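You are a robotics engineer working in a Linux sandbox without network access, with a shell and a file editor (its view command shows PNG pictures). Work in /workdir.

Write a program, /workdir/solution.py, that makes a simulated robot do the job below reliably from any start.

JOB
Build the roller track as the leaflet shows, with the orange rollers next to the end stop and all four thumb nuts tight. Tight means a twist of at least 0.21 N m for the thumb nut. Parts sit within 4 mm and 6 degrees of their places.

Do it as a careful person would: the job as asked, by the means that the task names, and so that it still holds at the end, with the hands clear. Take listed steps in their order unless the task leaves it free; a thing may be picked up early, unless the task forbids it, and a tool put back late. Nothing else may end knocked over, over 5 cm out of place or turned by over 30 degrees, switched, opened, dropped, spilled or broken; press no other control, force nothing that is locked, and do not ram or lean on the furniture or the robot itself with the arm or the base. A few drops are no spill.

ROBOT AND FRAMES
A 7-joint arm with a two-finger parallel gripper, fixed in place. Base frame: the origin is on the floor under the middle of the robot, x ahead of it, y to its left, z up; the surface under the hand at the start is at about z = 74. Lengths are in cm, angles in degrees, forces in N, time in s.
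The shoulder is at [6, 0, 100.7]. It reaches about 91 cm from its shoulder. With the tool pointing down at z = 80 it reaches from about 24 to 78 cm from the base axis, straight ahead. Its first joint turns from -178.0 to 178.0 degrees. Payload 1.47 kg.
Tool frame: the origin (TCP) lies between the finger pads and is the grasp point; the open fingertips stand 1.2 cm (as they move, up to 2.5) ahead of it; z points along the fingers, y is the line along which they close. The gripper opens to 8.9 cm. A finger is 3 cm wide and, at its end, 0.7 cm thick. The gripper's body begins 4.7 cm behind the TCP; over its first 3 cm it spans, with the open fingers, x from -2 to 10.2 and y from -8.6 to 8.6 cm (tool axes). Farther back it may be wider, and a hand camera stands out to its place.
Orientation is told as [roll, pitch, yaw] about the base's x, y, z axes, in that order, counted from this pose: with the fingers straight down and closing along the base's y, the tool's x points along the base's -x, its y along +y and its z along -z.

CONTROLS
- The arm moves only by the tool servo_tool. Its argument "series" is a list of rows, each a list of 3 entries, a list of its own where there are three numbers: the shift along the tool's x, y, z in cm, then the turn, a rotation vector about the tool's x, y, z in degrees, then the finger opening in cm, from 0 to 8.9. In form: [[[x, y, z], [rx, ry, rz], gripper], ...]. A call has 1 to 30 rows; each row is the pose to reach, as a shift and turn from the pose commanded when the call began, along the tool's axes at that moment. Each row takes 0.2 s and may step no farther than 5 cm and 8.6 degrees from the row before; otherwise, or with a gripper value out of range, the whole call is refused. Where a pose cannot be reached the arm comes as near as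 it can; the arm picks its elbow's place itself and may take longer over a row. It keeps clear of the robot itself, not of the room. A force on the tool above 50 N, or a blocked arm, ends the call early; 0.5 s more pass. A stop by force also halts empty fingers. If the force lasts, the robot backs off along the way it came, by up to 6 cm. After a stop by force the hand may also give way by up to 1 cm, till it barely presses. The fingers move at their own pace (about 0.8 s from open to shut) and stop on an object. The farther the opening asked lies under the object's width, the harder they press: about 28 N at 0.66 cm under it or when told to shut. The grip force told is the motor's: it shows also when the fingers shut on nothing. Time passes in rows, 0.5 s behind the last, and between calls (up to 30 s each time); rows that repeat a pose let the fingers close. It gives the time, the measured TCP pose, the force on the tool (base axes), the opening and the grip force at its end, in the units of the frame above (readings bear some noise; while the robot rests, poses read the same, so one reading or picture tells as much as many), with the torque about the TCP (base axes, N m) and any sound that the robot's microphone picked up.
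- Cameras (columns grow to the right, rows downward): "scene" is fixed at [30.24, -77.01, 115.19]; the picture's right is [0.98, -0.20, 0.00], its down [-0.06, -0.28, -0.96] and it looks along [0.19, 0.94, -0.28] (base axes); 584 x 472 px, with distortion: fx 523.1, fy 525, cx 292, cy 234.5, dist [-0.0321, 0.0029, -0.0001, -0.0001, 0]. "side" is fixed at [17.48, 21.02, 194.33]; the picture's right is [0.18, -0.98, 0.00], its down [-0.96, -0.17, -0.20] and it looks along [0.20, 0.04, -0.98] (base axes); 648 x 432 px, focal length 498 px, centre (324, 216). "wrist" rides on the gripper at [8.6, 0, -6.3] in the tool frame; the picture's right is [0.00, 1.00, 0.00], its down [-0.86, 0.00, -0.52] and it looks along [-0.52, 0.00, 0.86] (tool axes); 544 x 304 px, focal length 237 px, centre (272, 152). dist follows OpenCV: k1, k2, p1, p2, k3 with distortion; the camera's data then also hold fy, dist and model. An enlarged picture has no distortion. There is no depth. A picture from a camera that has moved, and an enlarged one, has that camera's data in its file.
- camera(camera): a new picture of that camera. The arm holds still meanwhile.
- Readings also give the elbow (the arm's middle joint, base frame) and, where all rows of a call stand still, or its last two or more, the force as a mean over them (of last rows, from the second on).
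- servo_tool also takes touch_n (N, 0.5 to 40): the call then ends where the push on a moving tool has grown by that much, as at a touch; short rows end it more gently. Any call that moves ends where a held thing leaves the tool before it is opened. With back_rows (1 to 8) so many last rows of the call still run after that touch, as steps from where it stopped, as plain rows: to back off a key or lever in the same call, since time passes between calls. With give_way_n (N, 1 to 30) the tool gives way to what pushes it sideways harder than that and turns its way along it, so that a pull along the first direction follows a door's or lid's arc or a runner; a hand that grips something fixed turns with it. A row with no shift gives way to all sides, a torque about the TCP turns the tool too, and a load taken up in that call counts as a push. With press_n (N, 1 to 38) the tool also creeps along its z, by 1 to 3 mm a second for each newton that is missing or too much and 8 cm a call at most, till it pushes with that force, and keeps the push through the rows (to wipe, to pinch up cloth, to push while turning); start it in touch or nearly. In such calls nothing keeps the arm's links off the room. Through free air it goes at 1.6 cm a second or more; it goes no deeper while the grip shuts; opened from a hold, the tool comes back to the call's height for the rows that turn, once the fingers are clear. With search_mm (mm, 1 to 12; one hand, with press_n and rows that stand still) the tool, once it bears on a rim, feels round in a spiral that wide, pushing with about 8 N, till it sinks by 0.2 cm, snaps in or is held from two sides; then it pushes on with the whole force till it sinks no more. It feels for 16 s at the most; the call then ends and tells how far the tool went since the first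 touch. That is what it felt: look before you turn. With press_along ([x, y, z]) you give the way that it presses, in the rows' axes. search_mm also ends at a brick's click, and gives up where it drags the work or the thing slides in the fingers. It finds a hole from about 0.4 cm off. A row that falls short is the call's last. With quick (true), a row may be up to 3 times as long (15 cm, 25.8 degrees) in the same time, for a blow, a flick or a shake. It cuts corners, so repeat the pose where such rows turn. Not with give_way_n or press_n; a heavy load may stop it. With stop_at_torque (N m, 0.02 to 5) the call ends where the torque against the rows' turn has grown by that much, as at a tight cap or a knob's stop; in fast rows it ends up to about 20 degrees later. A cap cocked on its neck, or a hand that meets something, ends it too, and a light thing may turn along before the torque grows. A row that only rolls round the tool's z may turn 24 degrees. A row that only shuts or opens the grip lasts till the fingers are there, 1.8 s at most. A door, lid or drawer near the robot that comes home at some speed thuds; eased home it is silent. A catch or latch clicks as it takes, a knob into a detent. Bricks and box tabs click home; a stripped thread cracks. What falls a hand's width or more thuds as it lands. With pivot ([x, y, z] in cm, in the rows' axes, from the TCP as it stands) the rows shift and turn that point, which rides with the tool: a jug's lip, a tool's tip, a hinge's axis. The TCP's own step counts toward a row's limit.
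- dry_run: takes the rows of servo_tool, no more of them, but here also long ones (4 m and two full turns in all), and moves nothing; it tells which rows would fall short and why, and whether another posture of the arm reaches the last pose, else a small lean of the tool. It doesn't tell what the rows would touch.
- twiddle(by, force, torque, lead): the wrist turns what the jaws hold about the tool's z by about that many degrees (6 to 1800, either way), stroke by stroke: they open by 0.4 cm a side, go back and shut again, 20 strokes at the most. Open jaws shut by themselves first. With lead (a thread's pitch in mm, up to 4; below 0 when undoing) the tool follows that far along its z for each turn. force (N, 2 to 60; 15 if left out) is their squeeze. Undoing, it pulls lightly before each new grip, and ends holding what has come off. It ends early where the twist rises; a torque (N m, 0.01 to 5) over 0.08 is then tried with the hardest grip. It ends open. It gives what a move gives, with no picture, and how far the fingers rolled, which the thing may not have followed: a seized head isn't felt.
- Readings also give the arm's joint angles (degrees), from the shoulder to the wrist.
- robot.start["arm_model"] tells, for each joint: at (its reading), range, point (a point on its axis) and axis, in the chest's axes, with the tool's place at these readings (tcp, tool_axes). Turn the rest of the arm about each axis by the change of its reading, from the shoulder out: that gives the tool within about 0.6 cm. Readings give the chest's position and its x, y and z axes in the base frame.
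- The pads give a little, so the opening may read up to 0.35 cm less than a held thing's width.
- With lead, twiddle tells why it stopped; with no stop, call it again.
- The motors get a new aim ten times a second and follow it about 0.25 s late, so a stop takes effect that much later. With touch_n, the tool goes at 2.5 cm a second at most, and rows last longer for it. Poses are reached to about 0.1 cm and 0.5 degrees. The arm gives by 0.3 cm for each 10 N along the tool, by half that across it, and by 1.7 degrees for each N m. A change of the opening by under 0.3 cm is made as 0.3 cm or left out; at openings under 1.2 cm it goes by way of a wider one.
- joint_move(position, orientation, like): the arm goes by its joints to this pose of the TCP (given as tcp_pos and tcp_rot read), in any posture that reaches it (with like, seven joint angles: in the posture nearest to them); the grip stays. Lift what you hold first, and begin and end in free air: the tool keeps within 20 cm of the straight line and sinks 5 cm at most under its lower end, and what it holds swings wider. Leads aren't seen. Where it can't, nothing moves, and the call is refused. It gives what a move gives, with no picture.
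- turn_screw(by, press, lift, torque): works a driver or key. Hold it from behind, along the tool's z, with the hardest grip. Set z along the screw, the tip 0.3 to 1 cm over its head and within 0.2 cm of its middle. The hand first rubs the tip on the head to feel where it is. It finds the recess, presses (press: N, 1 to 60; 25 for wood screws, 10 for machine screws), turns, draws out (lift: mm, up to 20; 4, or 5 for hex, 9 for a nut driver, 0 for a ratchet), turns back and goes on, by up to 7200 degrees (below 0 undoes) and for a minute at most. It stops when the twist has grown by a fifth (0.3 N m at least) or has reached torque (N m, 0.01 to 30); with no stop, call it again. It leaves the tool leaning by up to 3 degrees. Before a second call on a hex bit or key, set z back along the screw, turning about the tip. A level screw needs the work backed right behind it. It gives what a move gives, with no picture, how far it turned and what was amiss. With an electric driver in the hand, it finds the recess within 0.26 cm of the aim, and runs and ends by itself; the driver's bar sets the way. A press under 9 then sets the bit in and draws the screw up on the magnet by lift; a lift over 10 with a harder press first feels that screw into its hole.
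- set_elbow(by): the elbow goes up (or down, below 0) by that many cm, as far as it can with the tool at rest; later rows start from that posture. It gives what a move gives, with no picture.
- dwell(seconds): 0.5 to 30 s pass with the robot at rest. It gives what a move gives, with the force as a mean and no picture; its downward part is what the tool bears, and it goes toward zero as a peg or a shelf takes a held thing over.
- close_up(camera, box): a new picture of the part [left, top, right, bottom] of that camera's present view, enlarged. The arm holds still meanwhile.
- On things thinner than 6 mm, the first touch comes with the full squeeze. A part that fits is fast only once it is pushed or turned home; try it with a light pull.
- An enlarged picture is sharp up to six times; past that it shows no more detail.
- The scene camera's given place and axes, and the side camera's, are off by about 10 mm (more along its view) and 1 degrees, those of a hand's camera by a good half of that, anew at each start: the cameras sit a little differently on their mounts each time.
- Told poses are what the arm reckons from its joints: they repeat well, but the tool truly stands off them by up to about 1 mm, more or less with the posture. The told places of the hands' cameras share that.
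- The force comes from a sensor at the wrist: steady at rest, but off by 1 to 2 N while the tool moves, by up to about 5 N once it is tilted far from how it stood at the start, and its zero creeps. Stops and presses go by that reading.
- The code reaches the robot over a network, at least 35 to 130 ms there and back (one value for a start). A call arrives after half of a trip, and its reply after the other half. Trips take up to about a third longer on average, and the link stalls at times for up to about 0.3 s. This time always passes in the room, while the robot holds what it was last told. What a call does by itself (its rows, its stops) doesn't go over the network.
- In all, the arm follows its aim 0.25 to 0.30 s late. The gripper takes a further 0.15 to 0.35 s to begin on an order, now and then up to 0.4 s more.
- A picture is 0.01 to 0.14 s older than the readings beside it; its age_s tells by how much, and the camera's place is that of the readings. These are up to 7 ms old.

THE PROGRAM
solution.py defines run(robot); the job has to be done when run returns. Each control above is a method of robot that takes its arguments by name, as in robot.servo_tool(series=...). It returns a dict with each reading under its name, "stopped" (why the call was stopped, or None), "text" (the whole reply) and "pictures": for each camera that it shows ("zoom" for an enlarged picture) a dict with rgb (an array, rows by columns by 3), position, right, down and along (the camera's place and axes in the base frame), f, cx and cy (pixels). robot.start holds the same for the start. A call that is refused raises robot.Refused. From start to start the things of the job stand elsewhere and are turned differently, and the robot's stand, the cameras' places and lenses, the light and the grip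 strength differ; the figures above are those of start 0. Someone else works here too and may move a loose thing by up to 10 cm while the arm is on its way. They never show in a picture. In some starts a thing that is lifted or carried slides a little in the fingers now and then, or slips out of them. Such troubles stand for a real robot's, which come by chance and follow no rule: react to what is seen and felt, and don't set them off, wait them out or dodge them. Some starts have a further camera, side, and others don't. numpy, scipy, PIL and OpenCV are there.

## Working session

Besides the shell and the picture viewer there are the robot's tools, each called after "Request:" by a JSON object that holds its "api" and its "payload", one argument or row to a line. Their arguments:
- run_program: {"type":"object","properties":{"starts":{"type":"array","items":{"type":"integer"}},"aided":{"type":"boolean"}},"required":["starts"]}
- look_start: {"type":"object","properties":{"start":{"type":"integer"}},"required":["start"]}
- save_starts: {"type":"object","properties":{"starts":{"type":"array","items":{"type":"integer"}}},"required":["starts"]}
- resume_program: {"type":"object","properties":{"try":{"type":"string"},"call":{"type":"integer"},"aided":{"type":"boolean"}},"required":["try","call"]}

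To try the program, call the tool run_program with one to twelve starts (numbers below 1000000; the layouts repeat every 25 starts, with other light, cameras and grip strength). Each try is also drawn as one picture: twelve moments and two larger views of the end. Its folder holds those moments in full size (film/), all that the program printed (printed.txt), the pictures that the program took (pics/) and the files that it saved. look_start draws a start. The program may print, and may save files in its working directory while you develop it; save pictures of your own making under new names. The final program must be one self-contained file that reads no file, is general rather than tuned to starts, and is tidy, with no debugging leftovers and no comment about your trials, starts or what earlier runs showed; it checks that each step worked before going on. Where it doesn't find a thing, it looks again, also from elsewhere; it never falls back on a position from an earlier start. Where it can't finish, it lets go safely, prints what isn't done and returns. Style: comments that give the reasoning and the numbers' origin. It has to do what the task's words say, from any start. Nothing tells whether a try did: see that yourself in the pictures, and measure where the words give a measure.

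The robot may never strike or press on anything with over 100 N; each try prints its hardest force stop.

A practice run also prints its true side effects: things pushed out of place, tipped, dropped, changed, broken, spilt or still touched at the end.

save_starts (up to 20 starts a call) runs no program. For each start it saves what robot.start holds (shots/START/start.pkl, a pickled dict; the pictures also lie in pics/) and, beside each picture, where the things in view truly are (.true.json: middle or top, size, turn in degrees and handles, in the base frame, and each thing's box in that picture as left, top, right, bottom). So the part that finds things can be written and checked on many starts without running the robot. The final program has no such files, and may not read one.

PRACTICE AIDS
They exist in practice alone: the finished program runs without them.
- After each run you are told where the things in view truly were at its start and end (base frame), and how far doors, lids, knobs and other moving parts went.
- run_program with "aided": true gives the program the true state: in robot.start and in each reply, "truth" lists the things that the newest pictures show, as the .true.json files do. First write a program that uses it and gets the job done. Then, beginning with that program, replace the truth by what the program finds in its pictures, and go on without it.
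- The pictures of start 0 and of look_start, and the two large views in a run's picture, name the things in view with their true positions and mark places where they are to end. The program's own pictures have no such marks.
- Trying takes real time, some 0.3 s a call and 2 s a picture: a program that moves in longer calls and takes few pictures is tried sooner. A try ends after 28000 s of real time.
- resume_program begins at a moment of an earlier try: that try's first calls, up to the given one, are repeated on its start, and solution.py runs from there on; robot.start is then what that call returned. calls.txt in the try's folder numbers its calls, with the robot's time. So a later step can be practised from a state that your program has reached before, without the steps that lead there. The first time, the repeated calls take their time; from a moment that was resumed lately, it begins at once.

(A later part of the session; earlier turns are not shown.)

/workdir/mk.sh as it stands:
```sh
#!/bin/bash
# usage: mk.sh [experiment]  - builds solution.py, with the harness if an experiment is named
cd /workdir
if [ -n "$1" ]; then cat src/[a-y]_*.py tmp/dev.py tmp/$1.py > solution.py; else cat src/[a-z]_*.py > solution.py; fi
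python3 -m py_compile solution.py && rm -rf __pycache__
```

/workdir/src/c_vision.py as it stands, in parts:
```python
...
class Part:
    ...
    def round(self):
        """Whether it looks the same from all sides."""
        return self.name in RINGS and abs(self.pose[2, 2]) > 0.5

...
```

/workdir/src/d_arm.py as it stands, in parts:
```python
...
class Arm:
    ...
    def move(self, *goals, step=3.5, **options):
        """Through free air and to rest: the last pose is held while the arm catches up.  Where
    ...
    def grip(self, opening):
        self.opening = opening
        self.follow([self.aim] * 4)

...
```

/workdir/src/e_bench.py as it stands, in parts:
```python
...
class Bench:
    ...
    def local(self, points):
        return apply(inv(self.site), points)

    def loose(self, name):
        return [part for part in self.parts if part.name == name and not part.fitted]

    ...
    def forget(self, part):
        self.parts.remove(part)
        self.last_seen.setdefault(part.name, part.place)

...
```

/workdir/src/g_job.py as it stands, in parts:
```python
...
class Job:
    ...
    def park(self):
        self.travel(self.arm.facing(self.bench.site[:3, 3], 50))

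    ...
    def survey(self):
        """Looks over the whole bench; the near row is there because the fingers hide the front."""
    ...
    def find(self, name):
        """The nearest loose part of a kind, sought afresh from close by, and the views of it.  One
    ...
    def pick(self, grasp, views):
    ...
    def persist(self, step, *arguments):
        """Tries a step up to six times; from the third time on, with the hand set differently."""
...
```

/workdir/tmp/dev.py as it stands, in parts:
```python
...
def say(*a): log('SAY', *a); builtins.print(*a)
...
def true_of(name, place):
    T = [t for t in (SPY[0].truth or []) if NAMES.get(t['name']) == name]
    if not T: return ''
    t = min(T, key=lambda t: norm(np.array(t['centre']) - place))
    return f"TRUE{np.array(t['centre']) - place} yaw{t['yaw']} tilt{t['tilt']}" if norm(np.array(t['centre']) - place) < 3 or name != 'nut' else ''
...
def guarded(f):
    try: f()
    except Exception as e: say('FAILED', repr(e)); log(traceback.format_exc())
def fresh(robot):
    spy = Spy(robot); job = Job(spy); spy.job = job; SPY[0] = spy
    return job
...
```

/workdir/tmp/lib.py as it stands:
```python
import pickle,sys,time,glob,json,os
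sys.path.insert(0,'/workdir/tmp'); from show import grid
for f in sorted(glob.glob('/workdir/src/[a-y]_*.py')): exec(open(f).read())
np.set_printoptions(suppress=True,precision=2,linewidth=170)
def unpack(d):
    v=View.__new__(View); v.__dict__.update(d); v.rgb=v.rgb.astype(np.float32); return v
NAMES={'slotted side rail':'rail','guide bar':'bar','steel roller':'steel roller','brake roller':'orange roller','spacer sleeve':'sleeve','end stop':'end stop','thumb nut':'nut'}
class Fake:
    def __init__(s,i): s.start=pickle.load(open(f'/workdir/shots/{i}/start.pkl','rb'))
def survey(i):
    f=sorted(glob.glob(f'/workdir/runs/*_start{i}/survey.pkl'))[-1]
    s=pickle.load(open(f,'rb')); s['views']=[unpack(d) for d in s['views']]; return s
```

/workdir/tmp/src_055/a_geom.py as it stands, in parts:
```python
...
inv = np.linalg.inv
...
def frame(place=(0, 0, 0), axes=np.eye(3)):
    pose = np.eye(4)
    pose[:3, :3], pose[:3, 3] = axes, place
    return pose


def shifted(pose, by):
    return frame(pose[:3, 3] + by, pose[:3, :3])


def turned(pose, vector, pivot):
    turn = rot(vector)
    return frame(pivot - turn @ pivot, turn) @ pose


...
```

View /workdir/runs/057_start179/film.png

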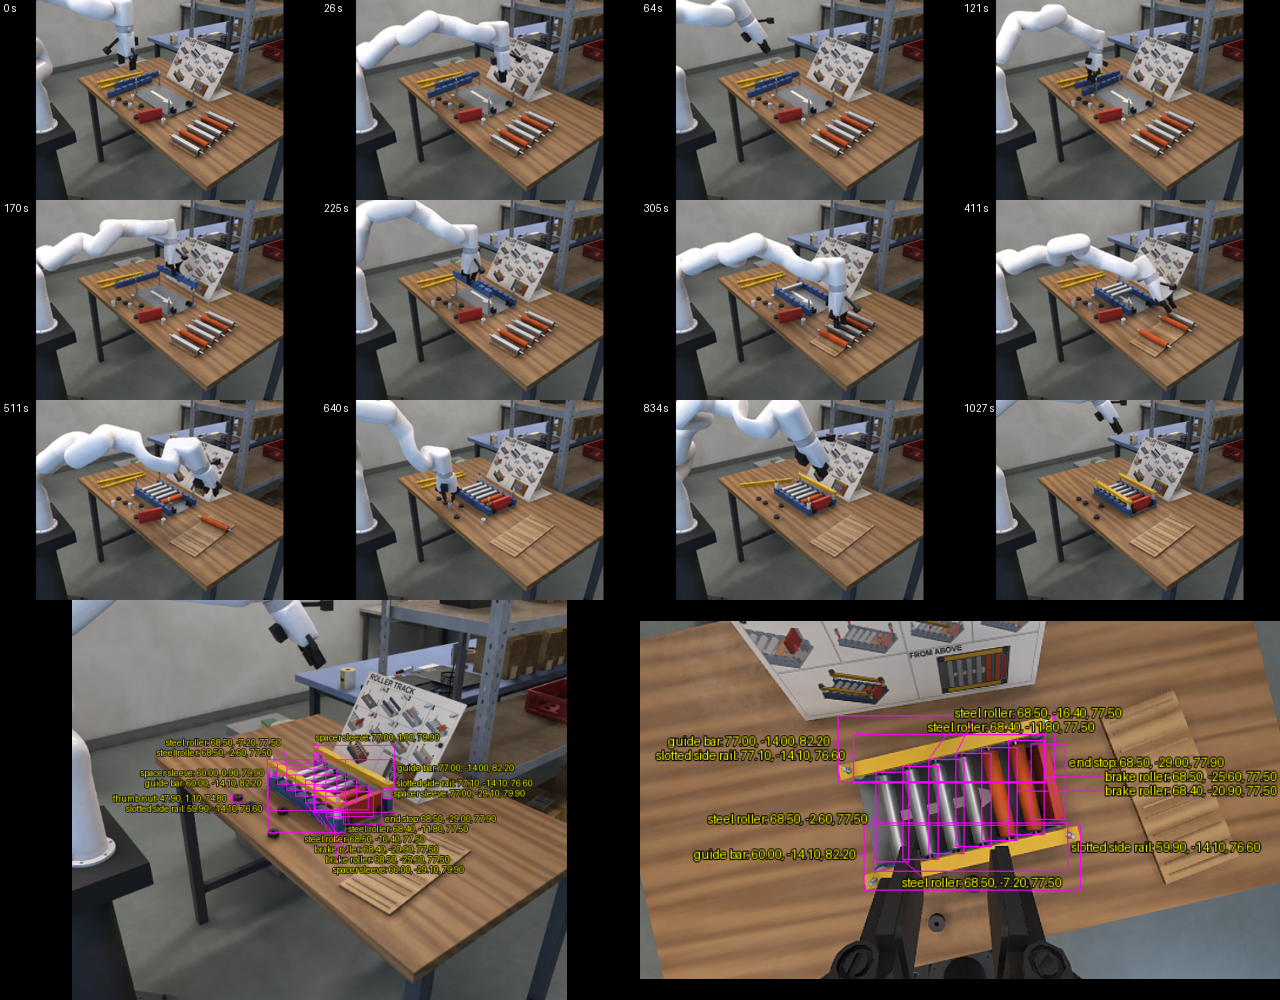

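```bash
cd /workdir; cat > tmp/x7.py <<'EOF'
def run(robot):
    job = fresh(robot); arm, b = job.arm, job.bench
    rng = np.random.default_rng(int(robot.start['pictures']['wrist']['rgb'].astype(int).sum()))
    def topple():
        part, views = job.find('end stop')
        grasp = job.planner.grasp(part, b.seats[8])
        job.pick(grasp, views)
        pose = arm.pose @ grasp.hold
        side = rng.choice([-1, 1])
        new = shifted(turned(pose, 25 * side * pose[:3, 0], pose[:3, 3]), 0.6 * Z)
        arm.move(shifted(arm.aim, Z), new @ inv(grasp.hold), step=1.0)
        job.held = None; arm.grip(8.9); arm.move(arm.aim @ frame(-5 * Z))
        b.forget(part)
    def go():
        job.persist(b.locate_plate); job.persist(job.survey)
        topple(); job.survey()
        say([(b.local(p.place), p.pose[2, :3].round(2), p.askew, true_of(p.name, p.place)) for p in b.loose('end stop')])
        job.persist(job.complete, b.seats[8]); say('IN')
    guarded(go); job.park()
EOF
./mk.sh x7
```

```text
(no output)
```

Request:
{"api": "run_program", "payload": {
  "starts": [200,201,202,203],
  "aided": true
}}

```text
start 200: the program ran to its end; ended at 535 s after 277 calls; force stops 0; side effects: none; picture: runs/058_start200/film.png
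truly, at the start (base frame, cm): slotted side rail middle [22.8, 70.9, 75.8], turned 40.0 degrees; guide bar middle [25.1, 54.0, 74.8], turned 46.0 degrees; slotted side rail middle [26.9, 48.7, 75.8], turned 47.0 degrees; guide bar middle [22.5, 60.8, 74.8], turned 44.0 degrees; steel roller middle [69.9, -10.3, 76.2], turned 0.0 degrees; steel roller middle [74.0, -0.3, 76.2], turned 0.0 degrees; steel roller middle [76.1, 4.6, 76.2], turned 0.0 degrees; steel roller middle [80.2, 14.6, 76.2], turned 0.0 degrees; brake roller middle [71.9, -5.3, 76.2], turned 0.0 degrees; brake roller middle [78.1, 9.6, 76.2], turned 0.0 degrees; spacer sleeve middle [20.8, 28.8, 75.5], turned -58.0 degrees; spacer sleeve middle [37.2, 15.3, 75.5], turned -129.0 degrees; spacer sleeve middle [34.8, 25.6, 75.5], turned 39.0 degrees; spacer sleeve middle [54.3, 6.1, 75.5], turned -62.0 degrees; end stop middle [47.7, 7.7, 77.1], turned -44.0 degrees; thumb nut middle [20.0, 34.0, 74.8], turned 136.0 degrees
truly, at the end (base frame, cm): slotted side rail middle [22.8, 70.9, 75.8], turned 40.0 degrees; guide bar middle [25.1, 54.0, 74.8], turned 46.0 degrees; slotted side rail middle [26.9, 48.7, 75.8], turned 47.0 degrees; guide bar middle [22.5, 60.8, 74.8], turned 44.0 degrees; steel roller middle [69.9, -10.3, 76.2], turned 0.0 degrees; steel roller middle [74.0, -0.3, 76.2], turned 0.0 degrees; steel roller middle [76.1, 4.6, 76.2], turned 0.0 degrees; steel roller middle [80.2, 14.6, 76.2], turned 0.0 degrees; brake roller middle [71.9, -5.3, 76.2], turned 0.0 degrees; brake roller middle [78.1, 9.6, 76.2], turned 0.0 degrees; spacer sleeve middle [20.8, 28.8, 75.5], turned -58.0 degrees; spacer sleeve middle [37.2, 15.3, 75.5], turned -129.0 degrees; spacer sleeve middle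 [34.8, 25.6, 75.5], turned 39.0 degrees; spacer sleeve middle [56.2, -6.0, 75.5], turned -64.0 degrees; end stop middle [45.3, 7.0, 74.8], turned 46.0 degrees; thumb nut middle [20.0, 34.0, 74.8], turned 136.0 degrees
FALLEN none cpu9 [(array([ 12.79, -19.3 ,  -0.04]), -44.0, 90)]
[(array([ 12.76, -19.38,   0.  ]), array([0., 1., 0.]), False, 'TRUE[ 0.08  0.04 -0.04] yaw-44.0 tilt90')]
[130] Trouble: stopped in row 7: the held thing left the tool; the commanded pose is now the measured one
FALLEN none cpu10 [(array([ 13.14, -21.49,  -0.04]), 46.0, 90)]
[180] Trouble: the nut is no longer where it was
[202] Trouble: the end stop cannot be gripped as its place needs
[262] Trouble: the end stop cannot be gripped as its place needs
[269] Trouble: the end stop cannot be gripped as its place needs
[276] Trouble: the end stop cannot be gripped as its place needs
FAILED Trouble('six tries at one step have failed')

start 201: the program ran to its end; ended at 427 s after 209 calls; force stops 0; side effects: none; picture: runs/058_start201/film.png
truly, at the start (base frame, cm): slotted side rail middle [62.5, 18.5, 75.8], turned 0.0 degrees; guide bar middle [60.8, 31.6, 74.8], turned 0.0 degrees; slotted side rail middle [59.9, 23.7, 75.8], turned 6.0 degrees; guide bar middle [60.3, 36.6, 74.8], turned 1.0 degrees; steel roller middle [54.6, -42.2, 76.2], turned 0.0 degrees; steel roller middle [65.4, -42.1, 76.2], turned 0.0 degrees; steel roller middle [70.8, -42.0, 76.2], turned 0.0 degrees; steel roller middle [81.6, -41.9, 76.2], turned 0.0 degrees; brake roller middle [60.0, -42.1, 76.2], turned 0.0 degrees; brake roller middle [76.2, -42.0, 76.2], turned 0.0 degrees; spacer sleeve middle [51.7, -5.8, 75.5], turned -60.0 degrees; spacer sleeve middle [54.1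, 10.8, 75.5], turned 81.0 degrees; spacer sleeve middle [48.5, -16.9, 75.5], turned -112.0 degrees; spacer sleeve middle [52.0, -27.8, 75.5], turned -49.0 degrees; end stop middle [49.8, -11.7, 77.1], turned -97.0 degrees; thumb nut middle [46.5, 11.3, 74.8], turned -57.0 degrees
truly, at the end (base frame, cm): slotted side rail middle [62.5, 18.5, 75.8], turned 0.0 degrees; guide bar middle [60.8, 31.6, 74.8], turned 0.0 degrees; slotted side rail middle [59.9, 23.7, 75.8], turned 6.0 degrees; guide bar middle [60.3, 36.6, 74.8], turned 1.0 degrees; steel roller middle [54.6, -42.2, 76.2], turned 0.0 degrees; steel roller middle [65.4, -42.1, 76.2], turned 0.0 degrees; steel roller middle [70.8, -42.0, 76.2], turned 0.0 degrees; steel roller middle [81.6, -41.9, 76.2], turned 0.0 degrees; brake roller middle [60.0, -42.1, 76.2], turned 0.0 degrees; brake roller middle [76.2, -42.0, 76.2], turned 0.0 degrees; spacer sleeve middle [45.5, -30.0, 75.5], turned -167.0 degrees; spacer sleeve middle [54.1, 10.8, 75.5], turned 81.0 degrees; spacer sleeve middle [47.4, 3.0, 75.5], turned -64.0 degrees; spacer sleeve middle [52.0, -27.8, 75.5], turned -49.0 degrees; end stop middle [50.1, -10.3, 74.8], turned 83.0 degrees; thumb nut middle [46.5, 11.3, 74.8], turned -57.0 degrees
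FALLEN none cpu9 [(array([  6.26, -18.46,  -0.  ]), 83.0, 90)]
[(array([  6.37, -18.47,   0.  ]), array([0., 1., 0.]), False, 'TRUE[ 0.01  0.11 -0.  ] yaw83.0 tilt90')]
[160] Trouble: the sleeve is no longer where it was
[169] Trouble: the sleeve is no longer where it was
[179] Trouble: the sleeve is no longer where it was
[189] Trouble: the sleeve is no longer where it was
[198] Trouble: the sleeve is no longer where it was
[208] Trouble: the sleeve is no longer where it was
FAILED Trouble('six tries at one step have failed')

start 202: the program ran to its end; ended at 456 s after 245 calls; force stops 0; side effects: none; picture: runs/058_start202/film.png
truly, at the start (base frame, cm): slotted side rail middle [63.1, 14.5, 75.8], turned 179.0 degrees; guide bar middle [62.5, 25.2, 74.8], turned 0.0 degrees; slotted side rail middle [63.3, 19.2, 75.8], turned 0.0 degrees; guide bar middle [58.5, 38.4, 74.8], turned 146.0 degrees; steel roller middle [49.4, -44.7, 76.2], turned 0.0 degrees; steel roller middle [60.2, -45.5, 76.2], turned 0.0 degrees; steel roller middle [65.6, -45.8, 76.2], turned 0.0 degrees; steel roller middle [76.4, -46.5, 76.2], turned 0.0 degrees; brake roller middle [54.8, -45.1, 76.2], turned 0.0 degrees; brake roller middle [71.0, -46.2, 76.2], turned 0.0 degrees; spacer sleeve middle [50.9, 7.5, 75.5], turned -76.0 degrees; spacer sleeve middle [42.7, -10.1, 75.5], turned 160.0 degrees; spacer sleeve middle [51.3, -26.2, 75.5], turned 17.0 degrees; spacer sleeve middle [54.9, -8.9, 75.5], turned 0.0 degrees; end stop middle [50.0, -31.8, 77.1], turned -91.0 degrees; thumb nut middle [53.4, -1.2, 74.8], turned -147.0 degrees
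truly, at the end (base frame, cm): slotted side rail middle [63.1, 14.5, 75.8], turned 179.0 degrees; guide bar middle [62.5, 25.2, 74.8], turned 0.0 degrees; slotted side rail middle [63.3, 19.2, 75.8], turned 0.0 degrees; guide bar middle [58.5, 38.4, 74.8], turned 146.0 degrees; steel roller middle [49.4, -44.7, 76.2], turned 0.0 degrees; steel roller middle [60.2, -45.5, 76.2], turned 0.0 degrees; steel roller middle [65.6, -45.8, 76.2], turned 0.0 degrees; steel roller middle [76.4, -46.5, 76.2], turned 0.0 degrees; brake roller middle [54.8, -45.1, 76.2], turned 0.0 degrees; brake roller middle [71.0, -46.2, 76.2], turned 0.0 degrees; spacer sleeve middle [50.9, 7.5, 75.5], turned -76.0 degrees; spacer sleeve middle [42.7, -10.1, 75.5], turned 160.0 degrees; spacer sleeve middle [51.4, -25.7, 75.5], turned 19.0 degrees; spacer sleeve middle [54.9, -8.9, 75.5], turned 0.0 degrees; end stop middle [68.6, -24.0, 77.9], turned -90.0 degrees; thumb nut middle [53.4, -1.2, 74.8], turned -147.0 degrees
FALLEN none cpu9 [(array([ 21.41, -18.51,  -0.04]), -91.0, 90)]
[(array([ 21.39, -18.53,   0.  ]), array([0., 1., 0.]), False, 'TRUE[ 0.03 -0.02 -0.04] yaw-91.0 tilt90')]
[158] ['heard: thud']
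[158] Trouble: stopped in row 8: the held thing left the tool; the commanded pose is now the measured one
FALLEN none cpu5 [(array([ 22.01, -22.71,   5.16]), -168.0, 90)]
IN

start 203: the program ran to its end; ended at 449 s after 242 calls; force stops 0; side effects: none; picture: runs/058_start203/film.png
truly, at the start (base frame, cm): slotted side rail middle [71.2, 29.6, 75.8], turned -1.0 degrees; guide bar middle [64.0, 40.4, 74.8], turned 0.0 degrees; slotted side rail middle [75.9, 34.7, 75.8], turned -179.0 degrees; guide bar middle [68.5, 51.9, 74.8], turned 28.0 degrees; steel roller middle [56.9, -33.2, 76.2], turned 0.0 degrees; steel roller middle [67.6, -31.7, 76.2], turned 0.0 degrees; steel roller middle [73.0, -31.0, 76.2], turned 0.0 degrees; steel roller middle [83.7, -29.5, 76.2], turned 0.0 degrees; brake roller middle [62.3, -32.4, 76.2], turned 0.0 degrees; brake roller middle [78.4, -30.2, 76.2], turned 0.0 degrees; spacer sleeve middle [48.1, -3.0, 75.5], turned -176.0 degrees; spacer sleeve middle [61.7, -15.6, 75.5], turned 156.0 degrees; spacer sleeve middle [59.9, 23.7, 75.5], turned 38.0 degrees; spacer sleeve middle [68.4, -14.5, 75.5], turned -103.0 degrees; end stop middle [55.3, -11.1, 77.1], turned 11.0 degrees; thumb nut middle [51.8, 23.1, 74.8], turned 15.0 degrees
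truly, at the end (base frame, cm): slotted side rail middle [71.2, 29.6, 75.8], turned -1.0 degrees; guide bar middle [64.0, 40.4, 74.8], turned 0.0 degrees; slotted side rail middle [75.9, 34.7, 75.8], turned -179.0 degrees; guide bar middle [68.5, 51.9, 74.8], turned 28.0 degrees; steel roller middle [56.9, -33.2, 76.2], turned 0.0 degrees; steel roller middle [67.6, -31.7, 76.2], turned 0.0 degrees; steel roller middle [73.0, -31.0, 76.2], turned 0.0 degrees; steel roller middle [83.7, -29.5, 76.2], turned 0.0 degrees; brake roller middle [62.3, -32.4, 76.2], turned 0.0 degrees; brake roller middle [78.4, -30.2, 76.2], turned 0.0 degrees; spacer sleeve middle [48.1, -3.0, 75.5], turned -176.0 degrees; spacer sleeve middle [61.8, -15.5, 75.5], turned 156.0 degrees; spacer sleeve middle [59.9, 23.7, 75.5], turned 38.0 degrees; spacer sleeve middle [68.4, -14.5, 75.5], turned -103.0 degrees; end stop middle [76.5, -9.2, 77.9], turned 95.0 degrees; thumb nut middle [51.8, 23.1, 74.8], turned 15.0 degrees
FALLEN none cpu8 [(array([ 17.13, -17.45,   0.04]), -172.0, 90)]
[(array([ 17.04, -17.56,   0.  ]), array([0., 1., 0.]), False, 'TRUE[ 0.1  -0.09  0.04] yaw-172.0 tilt90')]
[161] Trouble: stopped in row 17: the held thing left the tool; the commanded pose is now the measured one
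FALLEN none cpu7 [(array([ 34.13, -23.25,   2.34]), -3.0, 180)]
IN
```

```bash
cd /workdir; for s in 200 202 203; do echo "== $s"; awk '/==== end stop/{f=1} f' runs/058_start$s/log.txt | grep -v "close\|STATE" | cut -c1-220 | sed -e 's/J\[.*\]//' | head -24; done
```

```text
== 200
==== end stop [15.  -0.   3.1]
  #118 t213 servo 15  p[  8.68 -19.46  16.97] F[0.3, -0.2, 0.3] M[0.02, 0.06, -0.01] w2.75 g0.1  
RECOGNISE 19 cpu3.5
ERRAND end stop (np.float64(0.0), np.float64(-0.0), array([ 12.8 , -19.27,   0.  ]), array([ 12.8 , -19.27,   5.7 ])) cpu1.4
  #123 t224 servo 25  p[ 12.95 -26.92   4.76] F[-0.3, 0.0, 0.1] M[-0.03, -0.02, -0.03] w7.45 g0.1  
MEASURE end stop loose [-0.11  0.    0.01] [ 0.   -0.14  0.  ] q0.58 TRUE[-0.03 -0.01 -0.04] yaw-44.0 tilt90
  #125 t226 servo 4  p[ 12.93 -26.7    4.41] F[0.0, 0.3, 0.3] M[-0.07, 0.03, -0.03] w7.45 g0.0  
  #126 t229 servo 12 {'touch_n': 5} p[ 12.91 -24.22   1.94] F[-0.1, 0.4, 0.3] M[-0.08, 0.02, -0.05] w7.45 g0.0  
  #127 t231 servo 4  p[ 12.91 -24.12   1.93] F[-0.4, 0.2, 0.2] M[-0.05, 0.0, -0.04] w6.19 g26.0  
INSPECT end stop [ 0.06 -0.17  0.  ] [0.03 0.47 1.97] q0.94 TRUE[0.13 0.07 0.03] yaw143.0 tilt90
  #129 t232 set_e 0 {'by': 30} p[ 12.91 -24.11   1.93] F[-0.2, 0.0, -0.1] M[0.01, 0.0, -0.01] w6.19 g26.6  out of reach, approached as far as the arm can: row 1
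  #130 t235 servo 30  p[ 12.87 -24.11  13.51] F[-0.3, 0.4, 0.2] M[-0.08, 0.0, -0.05] w1.19 g0.0  stopped in row 7: the held thing left the tool
SAY [130] Trouble: stopped in row 7: the held thing left the tool; the commanded pose is now the measured one
  #131 t237 servo 4  p[ 12.89 -24.13  13.5 ] F[0.0, 0.3, -0.1] M[-0.05, 0.0, -0.03] w1.8 g0.0  
  #132 t239 servo 7  p[ 12.92 -26.93  16.3 ] F[0.2, 0.2, 0.2] M[-0.05, 0.04, -0.02] w1.8 g0.0  
  #133 t242 set_e 0 {'by': 30} p[ 12.93 -26.95  16.32] F[-0.1, 0.0, 0.0] M[-0.02, 0.0, -0.02] w1.8 g0.2  out of reach, approached as far as the arm can: row 1
  #134 t247 servo 20  p[31.02 -0.08 34.22] F[-0.2, 0.1, 0.3] M[-0.04, -0.01, -0.04] w0.82 g0.0  
  #139 t252 servo 20  p[-4.98 -0.12 34.08] F[-0.4, 0.0, 0.2] M[-0.03, -0.04, -0.04] w0.82 g0.1  
  #144 t257 servo 20  p[-41.    -0.11  34.18] F[-0.2, 0.1, 0.4] M[-0.06, 0.0, -0.03] w0.82 g0.0  
  #149 t258 set_e 0 {'by': 30} p[-41.01  -0.1   34.18] F[-0.2, -0.2, 0.4] M[-0.02, 0.0, -0.02] w0.82 g0.1  out of reach, approached as far as the arm can: row 1
  #150 t259 set_e 0 {'by': 30} p[-41.01  -0.1   34.18] F[-0.1, 0.1, 0.1] M[-0.04, 0.0, -0.03] w0.82 g0.0  out of reach, approached as far as the arm can: row 1
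  #151 t263 servo 16  p[-36.99 -21.01  34.1 ] F[-0.2, 0.2, 0.0] M[-0.05, -0.02, -0.03] w0.82 g0.1  
  #156 t265 set_e 0 {'by': 30} p[-36.99 -21.01  34.08] F[-0.3, -0.1, 0.3] M[-0.02, -0.01, -0.03] w0.82 g0.0  out of reach, approached as far as the arm can: row 1
  #157 t269 servo 19  p[ -5.01 -23.03  34.16] F[-0.4, 0.2, 0.0] M[-0.03, -0.06, -0.05] w0.82 g0.1  
== 202
==== end stop [15.   0.   3.1]
  #119 t215 set_e 0 {'by': 30} p[ 28.23 -20.01  23.53] F[-0.2, 0.0, 0.2] M[0.01, -0.05, 0.01] w8.87 g0.0  out of reach, approached as far as the arm can: row 1
  #120 t216 set_e 0 {'by': 30} p[ 28.23 -20.01  23.53] F[0.0, -0.2, 0.2] M[0.03, -0.02, 0.0] w8.87 g0.1  out of reach, approached as far as the arm can: row 1
  #121 t220 servo 15  p[ 17.3  -18.5   16.99] F[-0.2, -0.7, 0.7] M[0.14, -0.04, 0.01] w2.75 g0.0  
RECOGNISE 19 cpu2.2
ERRAND end stop (np.float64(0.0), np.float64(-0.0), array([ 21.36, -18.58,   0.  ]), array([ 21.36, -18.58,   5.7 ])) cpu1.8
  #126 t225 set_e 0 {'by': 30} p[ 17.3  -18.5   16.99] F[-0.1, -0.9, 0.3] M[0.14, -0.03, 0.01] w2.75 g0.1  out of reach, approached as far as the arm can: row 1
  #127 t233 servo 26  p[ 21.23 -26.63   4.23] F[0.4, 1.3, 0.4] M[-0.11, 0.07, -0.15] w7.41 g0.2  
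MEASURE end stop loose [0.01 0.   0.14] [ 0.   -0.01  0.  ] q0.52 TRUE[ 0.07 -0.05 -0.04] yaw-91.0 tilt90
  #129 t235 servo 4  p[ 21.36 -26.22   3.95] F[0.5, 1.0, 0.5] M[-0.08, 0.09, -0.11] w7.41 g0.0  
  #130 t238 servo 12 {'touch_n': 5} p[ 21.35 -23.35   1.85] F[0.3, 1.2, 0.5] M[-0.1, 0.07, -0.14] w7.41 g0.0  
  #131 t240 servo 4  p[ 21.35 -23.35   1.87] F[0.1, 1.1, 0.2] M[-0.08, 0.02, -0.12] w6.19 g27.3  
INSPECT end stop [ 0.01 -0.12 -0.03] [ 0.05 -0.41  1.66] q1.00 TRUE[0.08 0.04 0.04] yaw-63.0 tilt90
  #133 t241 set_e 0 {'by': 30} p[ 21.4  -23.35   1.88] F[0.2, 0.8, 0.2] M[-0.05, 0.06, -0.1] w6.19 g27.8  out of reach, approached as far as the arm can: row 1
  #134 t248 servo 30  p[ 21.34 -16.67  12.99] F[0.2, -0.8, -0.4] M[0.11, -0.06, -0.08] w6.19 g27.8  
  #135 t249 servo 1  p[ 21.34 -16.67  13.  ] F[0.3, -0.8, -0.2] M[0.1, -0.06, -0.07] w6.19 g26.9  
  #136 t253 servo 15 {'touch_n': 4} p[ 21.42 -16.7   10.01] F[0.7, -0.8, 1.1] M[0.12, 0.0, -0.07] w6.19 g27.8  
  #137 t255 servo 4  p[ 21.42 -16.7   10.02] F[0.5, -0.5, 0.6] M[0.07, 0.01, -0.05] w6.83 g0.2  
  #138 t257 servo 7  p[ 21.46 -14.41  13.25] F[0.3, -0.9, 0.9] M[0.11, -0.04, -0.09] w6.83 g0.0  
  #139 t258 set_e 0 {'by': 30} p[ 21.46 -14.4   13.26] F[0.2, -0.8, 0.6] M[0.1, -0.02, -0.08] w6.83 g0.0  out of reach, approached as far as the arm can: row 1
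  #140 t260 set_e 0 {'by': 30} p[ 21.46 -14.4   13.26] F[0.4, -0.6, 0.5] M[0.07, 0.01, -0.06] w6.83 g0.1  out of reach, approached as far as the arm can: row 1
  #141 t265 servo 19  p[-0.59 -3.98 40.14] F[-0.1, 0.5, -0.3] M[-0.06, -0.04, -0.04] w2.86 g0.0  
  #142 t267 joint 0  p[-0.57 -4.01 40.13] F[-0.1, 0.5, 0.0] M[-0.06, -0.03, -0.03] w2.86 g0.0  
  #143 t269 servo 4  p[-0.6  -4.02 40.18] F[-0.2, 0.7, -0.1] M[-0.08, -0.04, -0.05] w2.86 g0.1  
== 203
==== end stop [15.   0.   3.1]
  #115 t202 set_e 0 {'by': 30} p[ 22.68 -17.56  23.51] F[-0.4, 0.5, 0.2] M[-0.07, -0.07, 0.02] w8.88 g0.2  out of reach, approached as far as the arm can: row 1
  #116 t203 set_e 0 {'by': 30} p[ 22.68 -17.56  23.51] F[-0.3, 0.5, 0.0] M[-0.07, -0.06, 0.01] w8.88 g0.0  out of reach, approached as far as the arm can: row 1
  #117 t210 servo 24  p[ 17.86 -20.38  17.15] F[-0.4, 0.5, 0.1] M[-0.07, -0.06, -0.03] w2.81 g0.1  
RECOGNISE 19 cpu1.9
ERRAND end stop (np.float64(0.0), np.float64(-0.0), array([ 17.1 , -17.55,   0.  ]), array([ 17.1 , -17.55,   5.7 ])) cpu1.3
  #122 t214 set_e 0 {'by': 30} p[ 17.86 -20.38  17.16] F[-0.3, 0.6, 0.1] M[-0.08, -0.03, -0.03] w2.81 g0.0  out of reach, approached as far as the arm can: row 1
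  #123 t221 servo 25  p[  9.52 -18.62   4.79] F[-0.4, 0.1, 0.0] M[-0.01, -0.04, 0.06] w7.4 g0.1  
MEASURE end stop loose [0.08 0.   0.02] [ 0.   -0.22  0.  ] q0.78 TRUE[ 0.1  -0.03  0.04] yaw-172.0 tilt90
  #125 t223 servo 4  p[  9.74 -18.63   4.43] F[-0.4, -0.1, 0.1] M[0.02, -0.05, 0.06] w7.4 g0.1  
  #126 t226 servo 12 {'touch_n': 5} p[ 12.23 -18.19   1.93] F[-0.4, -0.2, -0.1] M[0.0, -0.05, 0.07] w7.4 g0.1  
  #127 t228 servo 4  p[ 12.23 -18.19   1.94] F[-0.1, -0.5, -0.3] M[0.02, -0.03, 0.05] w6.19 g28.1  
INSPECT end stop [-0.1  -0.15 -0.04] [ 0.03 -0.36 -1.15] q1.00 TRUE[ 0.05 -0.15  0.04] yaw-78.0 tilt90
  #129 t234 servo 30  p[ 19.11 -17.28  12.93] F[0.0, -0.1, -0.8] M[-0.04, -0.01, 0.01] w6.19 g27.9  
  #130 t235 servo 1  p[ 19.11 -17.28  12.94] F[-0.2, 0.0, -0.7] M[-0.05, -0.03, -0.01] w6.19 g27.4  
  #131 t239 servo 15 {'touch_n': 4} p[ 19.09 -17.23  10.1 ] F[-1.1, 0.8, 3.1] M[-0.01, -0.06, 0.02] w6.19 g27.6  
  #132 t241 servo 4  p[ 19.06 -17.27  10.01] F[-0.2, 0.2, 0.2] M[-0.03, -0.03, -0.01] w6.84 g0.0  
  #133 t243 servo 7  p[ 21.78 -16.86  12.85] F[-0.2, 0.4, 0.4] M[-0.08, -0.03, -0.01] w6.84 g0.0  
  #134 t249 servo 27  p[ 16.64 -20.36  22.58] F[-0.1, 0.4, -0.1] M[-0.06, -0.03, -0.01] w2.83 g0.1  
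RECOGNISE 19 cpu2.3
PLAN end stop at [ 17.19 -17.51   5.2 ] p90 tip[-4.1  0.   0. ] r0/0 sw21/-64 o2.8 cpu0.0
ERRAND end stop (np.float64(0.0), np.float64(0.0), array([ 17.19, -17.51,   5.2 ]), array([ 28. , -23. ,   5.2])) cpu1.9
  #139 t257 servo 15  p[ 17.17 -17.51  15.78] F[-0.5, 0.0, 0.3] M[-0.01, -0.07, 0.01] w2.83 g0.1  
MEASURE end stop loose [0.   0.03 0.  ] [-0.06  0.    0.  ] q0.83 TRUE[ 0.06 -0.04  0.04] yaw98.0 tilt90
```

```bash
cd /workdir; for s in 202 203; do echo "== $s"; awk '/==== end stop/{f=1} f' runs/058_start$s/log.txt | grep -v "close\|STATE\|set_e" | cut -c1-200 | sed -e 's/J\[.*\]//' | awk 'NR>14' | head -24; done; echo == 200;  grep -v "^  #" runs/058_start200/log.txt | cut -c1-200 | tail -48 | head -36; echo == 201;  grep -v "^  #" runs/058_start201/log.txt | cut -c1-200 | sed -n '12,36p'
```

```text
== 202
  #138 t257 servo 7  p[ 21.46 -14.41  13.25] F[0.3, -0.9, 0.9] M[0.11, -0.04, -0.09] w6.83 g0.0  
  #141 t265 servo 19  p[-0.59 -3.98 40.14] F[-0.1, 0.5, -0.3] M[-0.06, -0.04, -0.04] w2.86 g0.0  
  #142 t267 joint 0  p[-0.57 -4.01 40.13] F[-0.1, 0.5, 0.0] M[-0.06, -0.03, -0.03] w2.86 g0.0  
  #143 t269 servo 4  p[-0.6  -4.02 40.18] F[-0.2, 0.7, -0.1] M[-0.08, -0.04, -0.05] w2.86 g0.1  
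  #144 t273 servo 18  p[ 18.19 -21.11  22.19] F[0.0, -0.3, -0.1] M[0.04, -0.01, 0.02] w2.86 g0.1  
RECOGNISE 19 cpu2.2
PLAN end stop at [ 21.45 -18.53   5.2 ] p90 tip[-4.1  0.   0. ] r0/0 sw122/-52 o2.8 cpu0.2
ERRAND end stop (np.float64(0.0), np.float64(0.0), array([ 21.45, -18.53,   5.2 ]), array([ 22. , -23. ,   5.2])) cpu2.0
  #149 t284 servo 30  p[ 21.44 -18.46  15.8 ] F[0.0, -0.2, 0.1] M[0.03, -0.01, 0.0] w2.86 g0.0  
  #150 t285 servo 1  p[ 21.44 -18.46  15.8 ] F[0.0, -0.2, 0.0] M[0.02, -0.01, 0.0] w2.86 g0.2  
MEASURE end stop loose [ 0.   -0.04 -0.01] [-1.03  0.    0.  ] q0.87 TRUE[ 0.02  0.04 -0.04] yaw-1.0 tilt90
  #152 t287 servo 4  p[ 21.49 -18.49  15.28] F[-0.2, 0.0, -0.1] M[0.01, -0.03, 0.0] w2.86 g0.1  
  #153 t290 servo 12 {'touch_n': 5} p[ 21.44 -18.51  11.78] F[0.0, -0.1, 0.2] M[0.01, -0.01, 0.01] w2.86 g0.2  
  #154 t292 servo 4  p[ 21.44 -18.51  11.78] F[0.0, 0.1, 0.2] M[0.0, -0.02, 0.0] w1.6 g27.8  
INSPECT end stop [0.02 0.06 0.02] [ 0.09 -0.03  0.36] q0.94 TRUE[-0.07  0.09  0.  ] yaw-2.0 tilt90
  #157 t300 servo 30  p[ 21.9  -21.85  23.22] F[-0.4, 0.0, -0.9] M[0.01, -0.07, 0.0] w1.6 g27.9  
  #158 t302 servo 16  p[ 21.98 -22.96  23.2 ] F[-0.3, 0.1, -0.2] M[-0.01, -0.06, 0.01] w0.0 g20.3  heard: thud|stopped in row 8: the held thing left the tool
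SAY [158] ['heard: thud']
SAY [158] Trouble: stopped in row 8: the held thing left the tool; the commanded pose is now the measured one
  #159 t304 servo 4  p[ 21.99 -22.98  23.2 ] F[-0.2, 0.0, 0.1] M[0.01, -0.04, 0.01] w0.61 g0.1  
  #160 t306 servo 7  p[ 21.99 -22.99  27.22] F[-0.1, 0.1, 0.2] M[-0.02, -0.03, 0.0] w0.61 g0.0  
  #163 t313 servo 25  p[31.05  0.03 34.11] F[-0.2, 0.7, -0.1] M[-0.08, -0.04, -0.05] w0.82 g0.0  
  #168 t318 servo 20  p[-4.99 -0.17 34.21] F[0.1, 0.6, -0.1] M[-0.08, -0.02, -0.05] w0.82 g0.1  
  #173 t323 servo 20  p[-41.    -0.15  34.18] F[-0.1, 0.7, -0.2] M[-0.07, -0.04, -0.05] w0.82 g0.0  
== 203
  #133 t243 servo 7  p[ 21.78 -16.86  12.85] F[-0.2, 0.4, 0.4] M[-0.08, -0.03, -0.01] w6.84 g0.0  
  #134 t249 servo 27  p[ 16.64 -20.36  22.58] F[-0.1, 0.4, -0.1] M[-0.06, -0.03, -0.01] w2.83 g0.1  
RECOGNISE 19 cpu2.3
PLAN end stop at [ 17.19 -17.51   5.2 ] p90 tip[-4.1  0.   0. ] r0/0 sw21/-64 o2.8 cpu0.0
ERRAND end stop (np.float64(0.0), np.float64(0.0), array([ 17.19, -17.51,   5.2 ]), array([ 28. , -23. ,   5.2])) cpu1.9
  #139 t257 servo 15  p[ 17.17 -17.51  15.78] F[-0.5, 0.0, 0.3] M[-0.01, -0.07, 0.01] w2.83 g0.1  
MEASURE end stop loose [0.   0.03 0.  ] [-0.06  0.    0.  ] q0.83 TRUE[ 0.06 -0.04  0.04] yaw98.0 tilt90
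  #141 t259 servo 4  p[ 17.19 -17.52  15.29] F[0.0, 0.1, 0.3] M[-0.01, -0.01, 0.01] w2.83 g0.0  
  #142 t262 servo 12 {'touch_n': 5} p[ 17.18 -17.46  11.84] F[-0.3, 0.2, 0.0] M[-0.03, -0.06, 0.01] w2.83 g0.1  
  #143 t264 servo 4  p[ 17.18 -17.45  11.85] F[-0.4, 0.2, -0.1] M[-0.05, -0.09, 0.0] w1.6 g27.9  
INSPECT end stop [ 0.15  0.02 -0.13] [ 0.22  0.18 -0.2 ] q0.98 TRUE[-0.05 -0.06 -0.02] yaw98.0 tilt90
  #145 t271 servo 30  p[ 27.94 -23.    14.27] F[-0.4, 0.0, -1.1] M[-0.01, -0.06, 0.01] w1.6 g27.9  
  #146 t272 servo 2  p[ 27.95 -22.99  14.31] F[-0.2, 0.3, -1.1] M[-0.05, -0.03, 0.01] w1.6 g27.8  
  #147 t276 servo 15 {'touch_n': 4} p[ 28.02 -22.91  11.84] F[-0.1, -0.1, 0.1] M[0.05, 0.02, 0.01] w1.6 g27.5  stopped in row 15: the force on the tool changed by as muc
  #148 t277 servo 4  p[ 28.02 -22.91  11.84] F[0.1, -0.2, 0.0] M[0.03, 0.02, 0.01] w2.23 g0.0  
  #149 t279 servo 7  p[ 28.03 -22.97  15.83] F[-0.2, 0.5, -0.4] M[-0.08, -0.04, 0.0] w2.23 g0.0  
  #150 t283 servo 13  p[ 23.94 -23.    22.28] F[-0.5, -0.4, -0.3] M[0.02, -0.07, 0.05] w2.83 g0.1  
RECOGNISE 19 cpu2.2
ERRAND end stop (np.float64(0.0), np.float64(1.0), array([ 27.99, -22.94,   5.2 ]), array([ 27.99, -22.94,   2.8 ])) cpu1.8
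  #155 t290 servo 12  p[ 22.6  -22.93  12.57] F[-0.3, -0.5, -0.3] M[0.01, -0.03, 0.04] w2.83 g0.0  
MEASURE end stop loose [ 0.   -0.   -0.08] [-0.69  0.    0.  ] q0.78 TRUE[ 0.09 -0.05  0.04] yaw0.0 tilt90
  #157 t292 servo 4  p[ 22.97 -22.95  12.25] F[0.0, 0.2, -0.2] M[-0.06, 0.0, 0.01] w2.83 g0.0  
  #158 t295 servo 12 {'touch_n': 5} p[ 25.45 -22.92   9.81] F[-0.3, -0.1, -0.3] M[-0.03, -0.03, 0.04] w2.83 g0.1  
  #159 t297 servo 4  p[ 25.45 -22.91   9.77] F[-0.3, -0.1, -0.6] M[-0.05, -0.02, 0.03] w1.6 g27.7  
== 200
RECOGNISE 18 cpu6.1
ERRAND end stop None cpu1.8
PLAN sleeve at [ 20.12 -15.8    0.7 ] p-0 tip[ 0.   0.  -0.5] r0/0 sw-7/7 o3.2 cpu0.2
ERRAND sleeve (np.float64(1.0), np.float64(1.0), array([ 20.12, -15.8 ,   0.7 ]), array([ 30. , -23. ,   0.7])) cpu1.0
MEASURE sleeve loose [-0.01  0.01  0.  ] [0. 0. 0.] q1.00 TRUE[ 0.04  0.01 -0.04] yaw-62.0 tilt0
INSPECT sleeve [ 0.05 -0.05 -0.01] [ 0.02 -0.1   0.  ] q0.89 TRUE[ 0.09 -0.11 -0.07] yaw-62.0 tilt0
RECOGNISE 18 cpu7.2
ERRAND end stop None cpu2.3
DRAG end stop None
SAY [202] Trouble: the end stop cannot be gripped as its place needs
LEAFLET [-6.76 18.97 -0.8 ] [ 0.    0.   -6.85] 0.8072916666666666
RECOGNISE 19 cpu16.6
==== end stop [15.  -0.   3.1]
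STATE 236
RECOGNISE 19 cpu4.2
ERRAND end stop None cpu2.3
PLAN nut at [  7.07 -13.49   0.  ] p-0 tip[ 0.    0.   -0.53] r0/0 sw37/-3 o4.1 cpu0.4
ERRAND nut (np.float64(1.0), np.float64(1.0), array([  7.07, -13.49,   0.  ]), array([ 24., -17.,   0.])) cpu1.0
MEASURE nut loose [-0.01 -0.01  0.  ] [0. 0. 0.] q1.00 
INSPECT nut [-0.02 -0.06 -0.06] [-0.07  0.07 -0.  ] q0.95 
RECOGNISE 19 cpu4.1
ERRAND end stop None cpu2.0
DRAG end stop None
SAY [262] Trouble: the end stop cannot be gripped as its place needs
==== end stop [15.  -0.   3.1]
STATE 264
RECOGNISE 19 cpu4.8
ERRAND end stop None cpu2.3
DRAG end stop None
SAY [269] Trouble: the end stop cannot be gripped as its place needs
==== end stop [15.  -0.   3.1]
STATE 271
RECOGNISE 19 cpu4.1
ERRAND end stop None cpu2.0
DRAG end stop None
SAY [276] Trouble: the end stop cannot be gripped as its place needs
== 201
STATE 118
RECOGNISE 19 cpu2.2
ERRAND end stop None cpu1.1
PLAN sleeve at [  0.8  -16.82   0.7 ] p-0 tip[ 0.   0.  -0.5] r0/0 sw81/7 o3.2 cpu0.1
ERRAND sleeve (np.float64(1.0), np.float64(1.0), array([  0.8 , -16.82,   0.7 ]), array([ 26. , -23. ,   0.7])) cpu0.6
MEASURE sleeve loose [0.05 0.01 0.  ] [0. 0. 0.] q1.00 TRUE[-0.05  0.04 -0.  ] yaw-62.0 tilt0
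INSPECT sleeve [-0.01  0.01  0.  ] [0.02 0.05 0.  ] q0.96 TRUE[-0.18  0.02 -0.02] yaw-62.0 tilt0
RECOGNISE 19 cpu2.0
ERRAND end stop None cpu1.8
PLAN sleeve at [ 12.9 -20.    0.7] p-0 tip[ 0.   0.  -0.5] r0/0 sw-38/5 o3.2 cpu0.2
ERRAND sleeve (np.float64(1.0), np.float64(1.0), array([ 12.9, -20. ,   0.7]), array([  0. , -14. ,   0.7])) cpu1.0
MEASURE sleeve loose [-0.   -0.03  0.  ] [0. 0. 0.] q0.99 TRUE[-0.05  0.04 -0.  ] yaw-112.0 tilt0
INSPECT sleeve [-0.06  0.01 -0.01] [ 0.03  0.03 -0.  ] q0.97 TRUE[-0.1   0.09 -0.05] yaw-112.0 tilt0
RECOGNISE 19 cpu2.4
ERRAND end stop None cpu1.7
PLAN sleeve at [  0.06 -14.11   0.75] p-0 tip[ 0.   0.  -0.5] r0/0 sw5/-3 o3.2 cpu0.2
ERRAND sleeve (np.float64(1.0), np.float64(1.0), array([  0.06, -14.11,   0.75]), array([ 18. , -20. ,   0.7])) cpu0.9
MEASURE sleeve loose [0. 0. 0.] [-0.  0.  0.] q0.00 TRUE[-7.05  7.1  -0.05] yaw-64.0 tilt0
SAY [160] Trouble: the sleeve is no longer where it was
==== end stop [15.   0.   3.1]
STATE 162
RECOGNISE 19 cpu2.4
ERRAND end stop None cpu1.7
PLAN sleeve at [  0.08 -13.74   0.75] p-0 tip[ 0.   0.  -0.5] r0/0 sw5/-3 o3.2 cpu0.2
ERRAND sleeve (np.float64(1.0), np.float64(1.0), array([  0.08, -13.74,   0.75]), array([ 18. , -20. ,   0.7])) cpu0.9
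```

```bash
cd /workdir; cat tmp/rep.py; cat tmp/ed.py; ls runs/058_start201/*.pkl runs/058_start200/*.pkl
```

```text
exec(open('/workdir/tmp/lib.py').read())
import re
class Replay:
    def __init__(s, run):
        s.dir = '/workdir/runs/' + run; s.i = int(run.split('start')[1])
        calls = [l.split() for l in open(s.dir + '/calls.txt') if l[0].isdigit()]
        ups = [int(c[0]) for c in calls if c[3] == 'close_up']
        pics = sorted(glob.glob(s.dir + '/pics/*_zoom.png'), key=lambda f: int(os.path.basename(f).split('_')[0]))
        ups = ups[len(ups) - len(pics):]
        s.pics = dict(zip(ups, pics)); s.log = open(s.dir + '/log.txt').read().split('\n')
        s.width = {int(m[1]): float(m[2]) for l in s.log if (m := re.match(r'  #(\d+) .* w([\d.]+) g', l))}
        s.states = [(s.log[k-1].split('[')[0][5:].strip(), int(l.split()[1])) for k, l in enumerate(s.log) if l.startswith('STATE')]
        s.truth = {}
        for f in glob.glob(f'/workdir/shots/{s.i % 25}/pics/*.true.json'):
            T = json.load(open(f)); T = T if isinstance(T, list) else T['things']
            for t in T:
                if t['name'] in NAMES: s.truth[tuple(t['centre'])] = t
    def job(s, n):
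        d = pickle.load(open(f'{s.dir}/state_{n}.pkl', 'rb'))
        class R: start = d['start']; Refused = KeyError
        job = Job(R()); job.arm.__dict__.update(d['arm']); b = job.bench
        b.plate, b.level, b.grooves = d['plate'], d['level'], d['grooves']
        for p in d['parts']:
            b.parts.append(Part(p['name'], p['pose'])); b.parts[-1].__dict__.update(p)
        b.site = d.get('site', b.plate); b.leaflet = d.get('leaflet', b.site @ frame((0, 19, -0.8))); job.seats = b.seats = leaflet_steps(b.plate); s.arm = job.arm
        for seat in b.seats:
            for p in b.parts:
                if p.fitted and p.name == seat.name and norm(p.place - seat.pose[:3,3]) < 1.2: seat.part = p
        return job
    def view(s, n):
        p = json.load(open(s.pics[n][:-3] + 'json')); p['rgb'] = cv2.imread(s.pics[n])[..., ::-1]
        return View(p, s.arm.mount, s.arm.tool_to_camera, s.width[max(k for k in s.width if k < n)])
    def after(s, n, count): return [s.view(k) for k in sorted(s.pics) if k > n][:count] if 0 else [s.view(k) for k in [k for k in sorted(s.pics) if k > n][:count]]
    def true(s, name, place):
        T = [np.array(t['centre']) for t in s.truth.values() if NAMES[t['name']] == name]
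        return min(T, key=lambda c: norm(c - place))
def draw(view, shape, pose, scale=1.5):
    im = cv2.resize(view.rgb.astype(np.uint8), None, fx=scale, fy=scale)
    for p in view.edges(shape, pose, [])[1]: cv2.circle(im, tuple(((p + 0.5) * scale).astype(int)), 1, (0, 255, 0), -1)
    return im
def show(ims, cols=2, out='/workdir/tmp/g.png'):
    ims = list(ims); h, w = ims[0].shape[:2]; ims = [cv2.resize(i, (w, h)) for i in ims]
    ims += [np.zeros_like(ims[0])] * (-len(ims) % cols)
    cv2.imwrite(out, np.vstack([np.hstack(ims[k:k+cols]) for k in range(0, len(ims), cols)])[..., ::-1])
def inhand(r):
    """(name, hold, [calls]) for each grasp of a run"""
    out=[]; last=0
    for l in r.log:
        if (m:=re.match(r'  #(\d+) ',l)): last=int(m[1])
        if (m:=re.match(r'PLAN (.*) at .* p(\S+) tip\[(.*?)\]',l)):
            name=m[1]; p=float(m[2]); tip=np.array(m[3].split(),float)
            h=min((w[1] for w in holds(name)), key=lambda h: abs(np.degrees(np.arcsin(inv(h)[2,0]))-p)+norm(apply(inv(h),[0,0,2.5])-tip))
            out.append((name,h,[]))
        if l.startswith('INSPECT') and out:
            n=last+1
            if n in r.pics and n not in out[-1][2]: out[-1][2].append(n)
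    return [o for o in out if o[2]]
def sub(f,*pairs):
    f='/workdir/'+f; s=open(f).read()
    for a,b in pairs:
        assert a in s,(f,a)
        s=s.replace(a,b)
    open(f,'w').write(s)
def between(f,a,b,new):
    f='/workdir/'+f; s=open(f).read(); i=s.index(a); j=s.index(b,i) if b else len(s)
    open(f,'w').write(s[:i]+new+s[j:])
runs/058_start200/fallen_117.pkl
runs/058_start200/fallen_173.pkl
runs/058_start200/state_117.pkl
runs/058_start200/state_173.pkl
runs/058_start200/state_182.pkl
runs/058_start200/state_236.pkl
runs/058_start200/state_264.pkl
runs/058_start200/state_271.pkl
runs/058_start201/fallen_118.pkl
runs/058_start201/state_118.pkl
runs/058_start201/state_162.pkl
runs/058_start201/state_171.pkl
runs/058_start201/state_181.pkl
runs/058_start201/state_191.pkl
runs/058_start201/state_200.pkl
```

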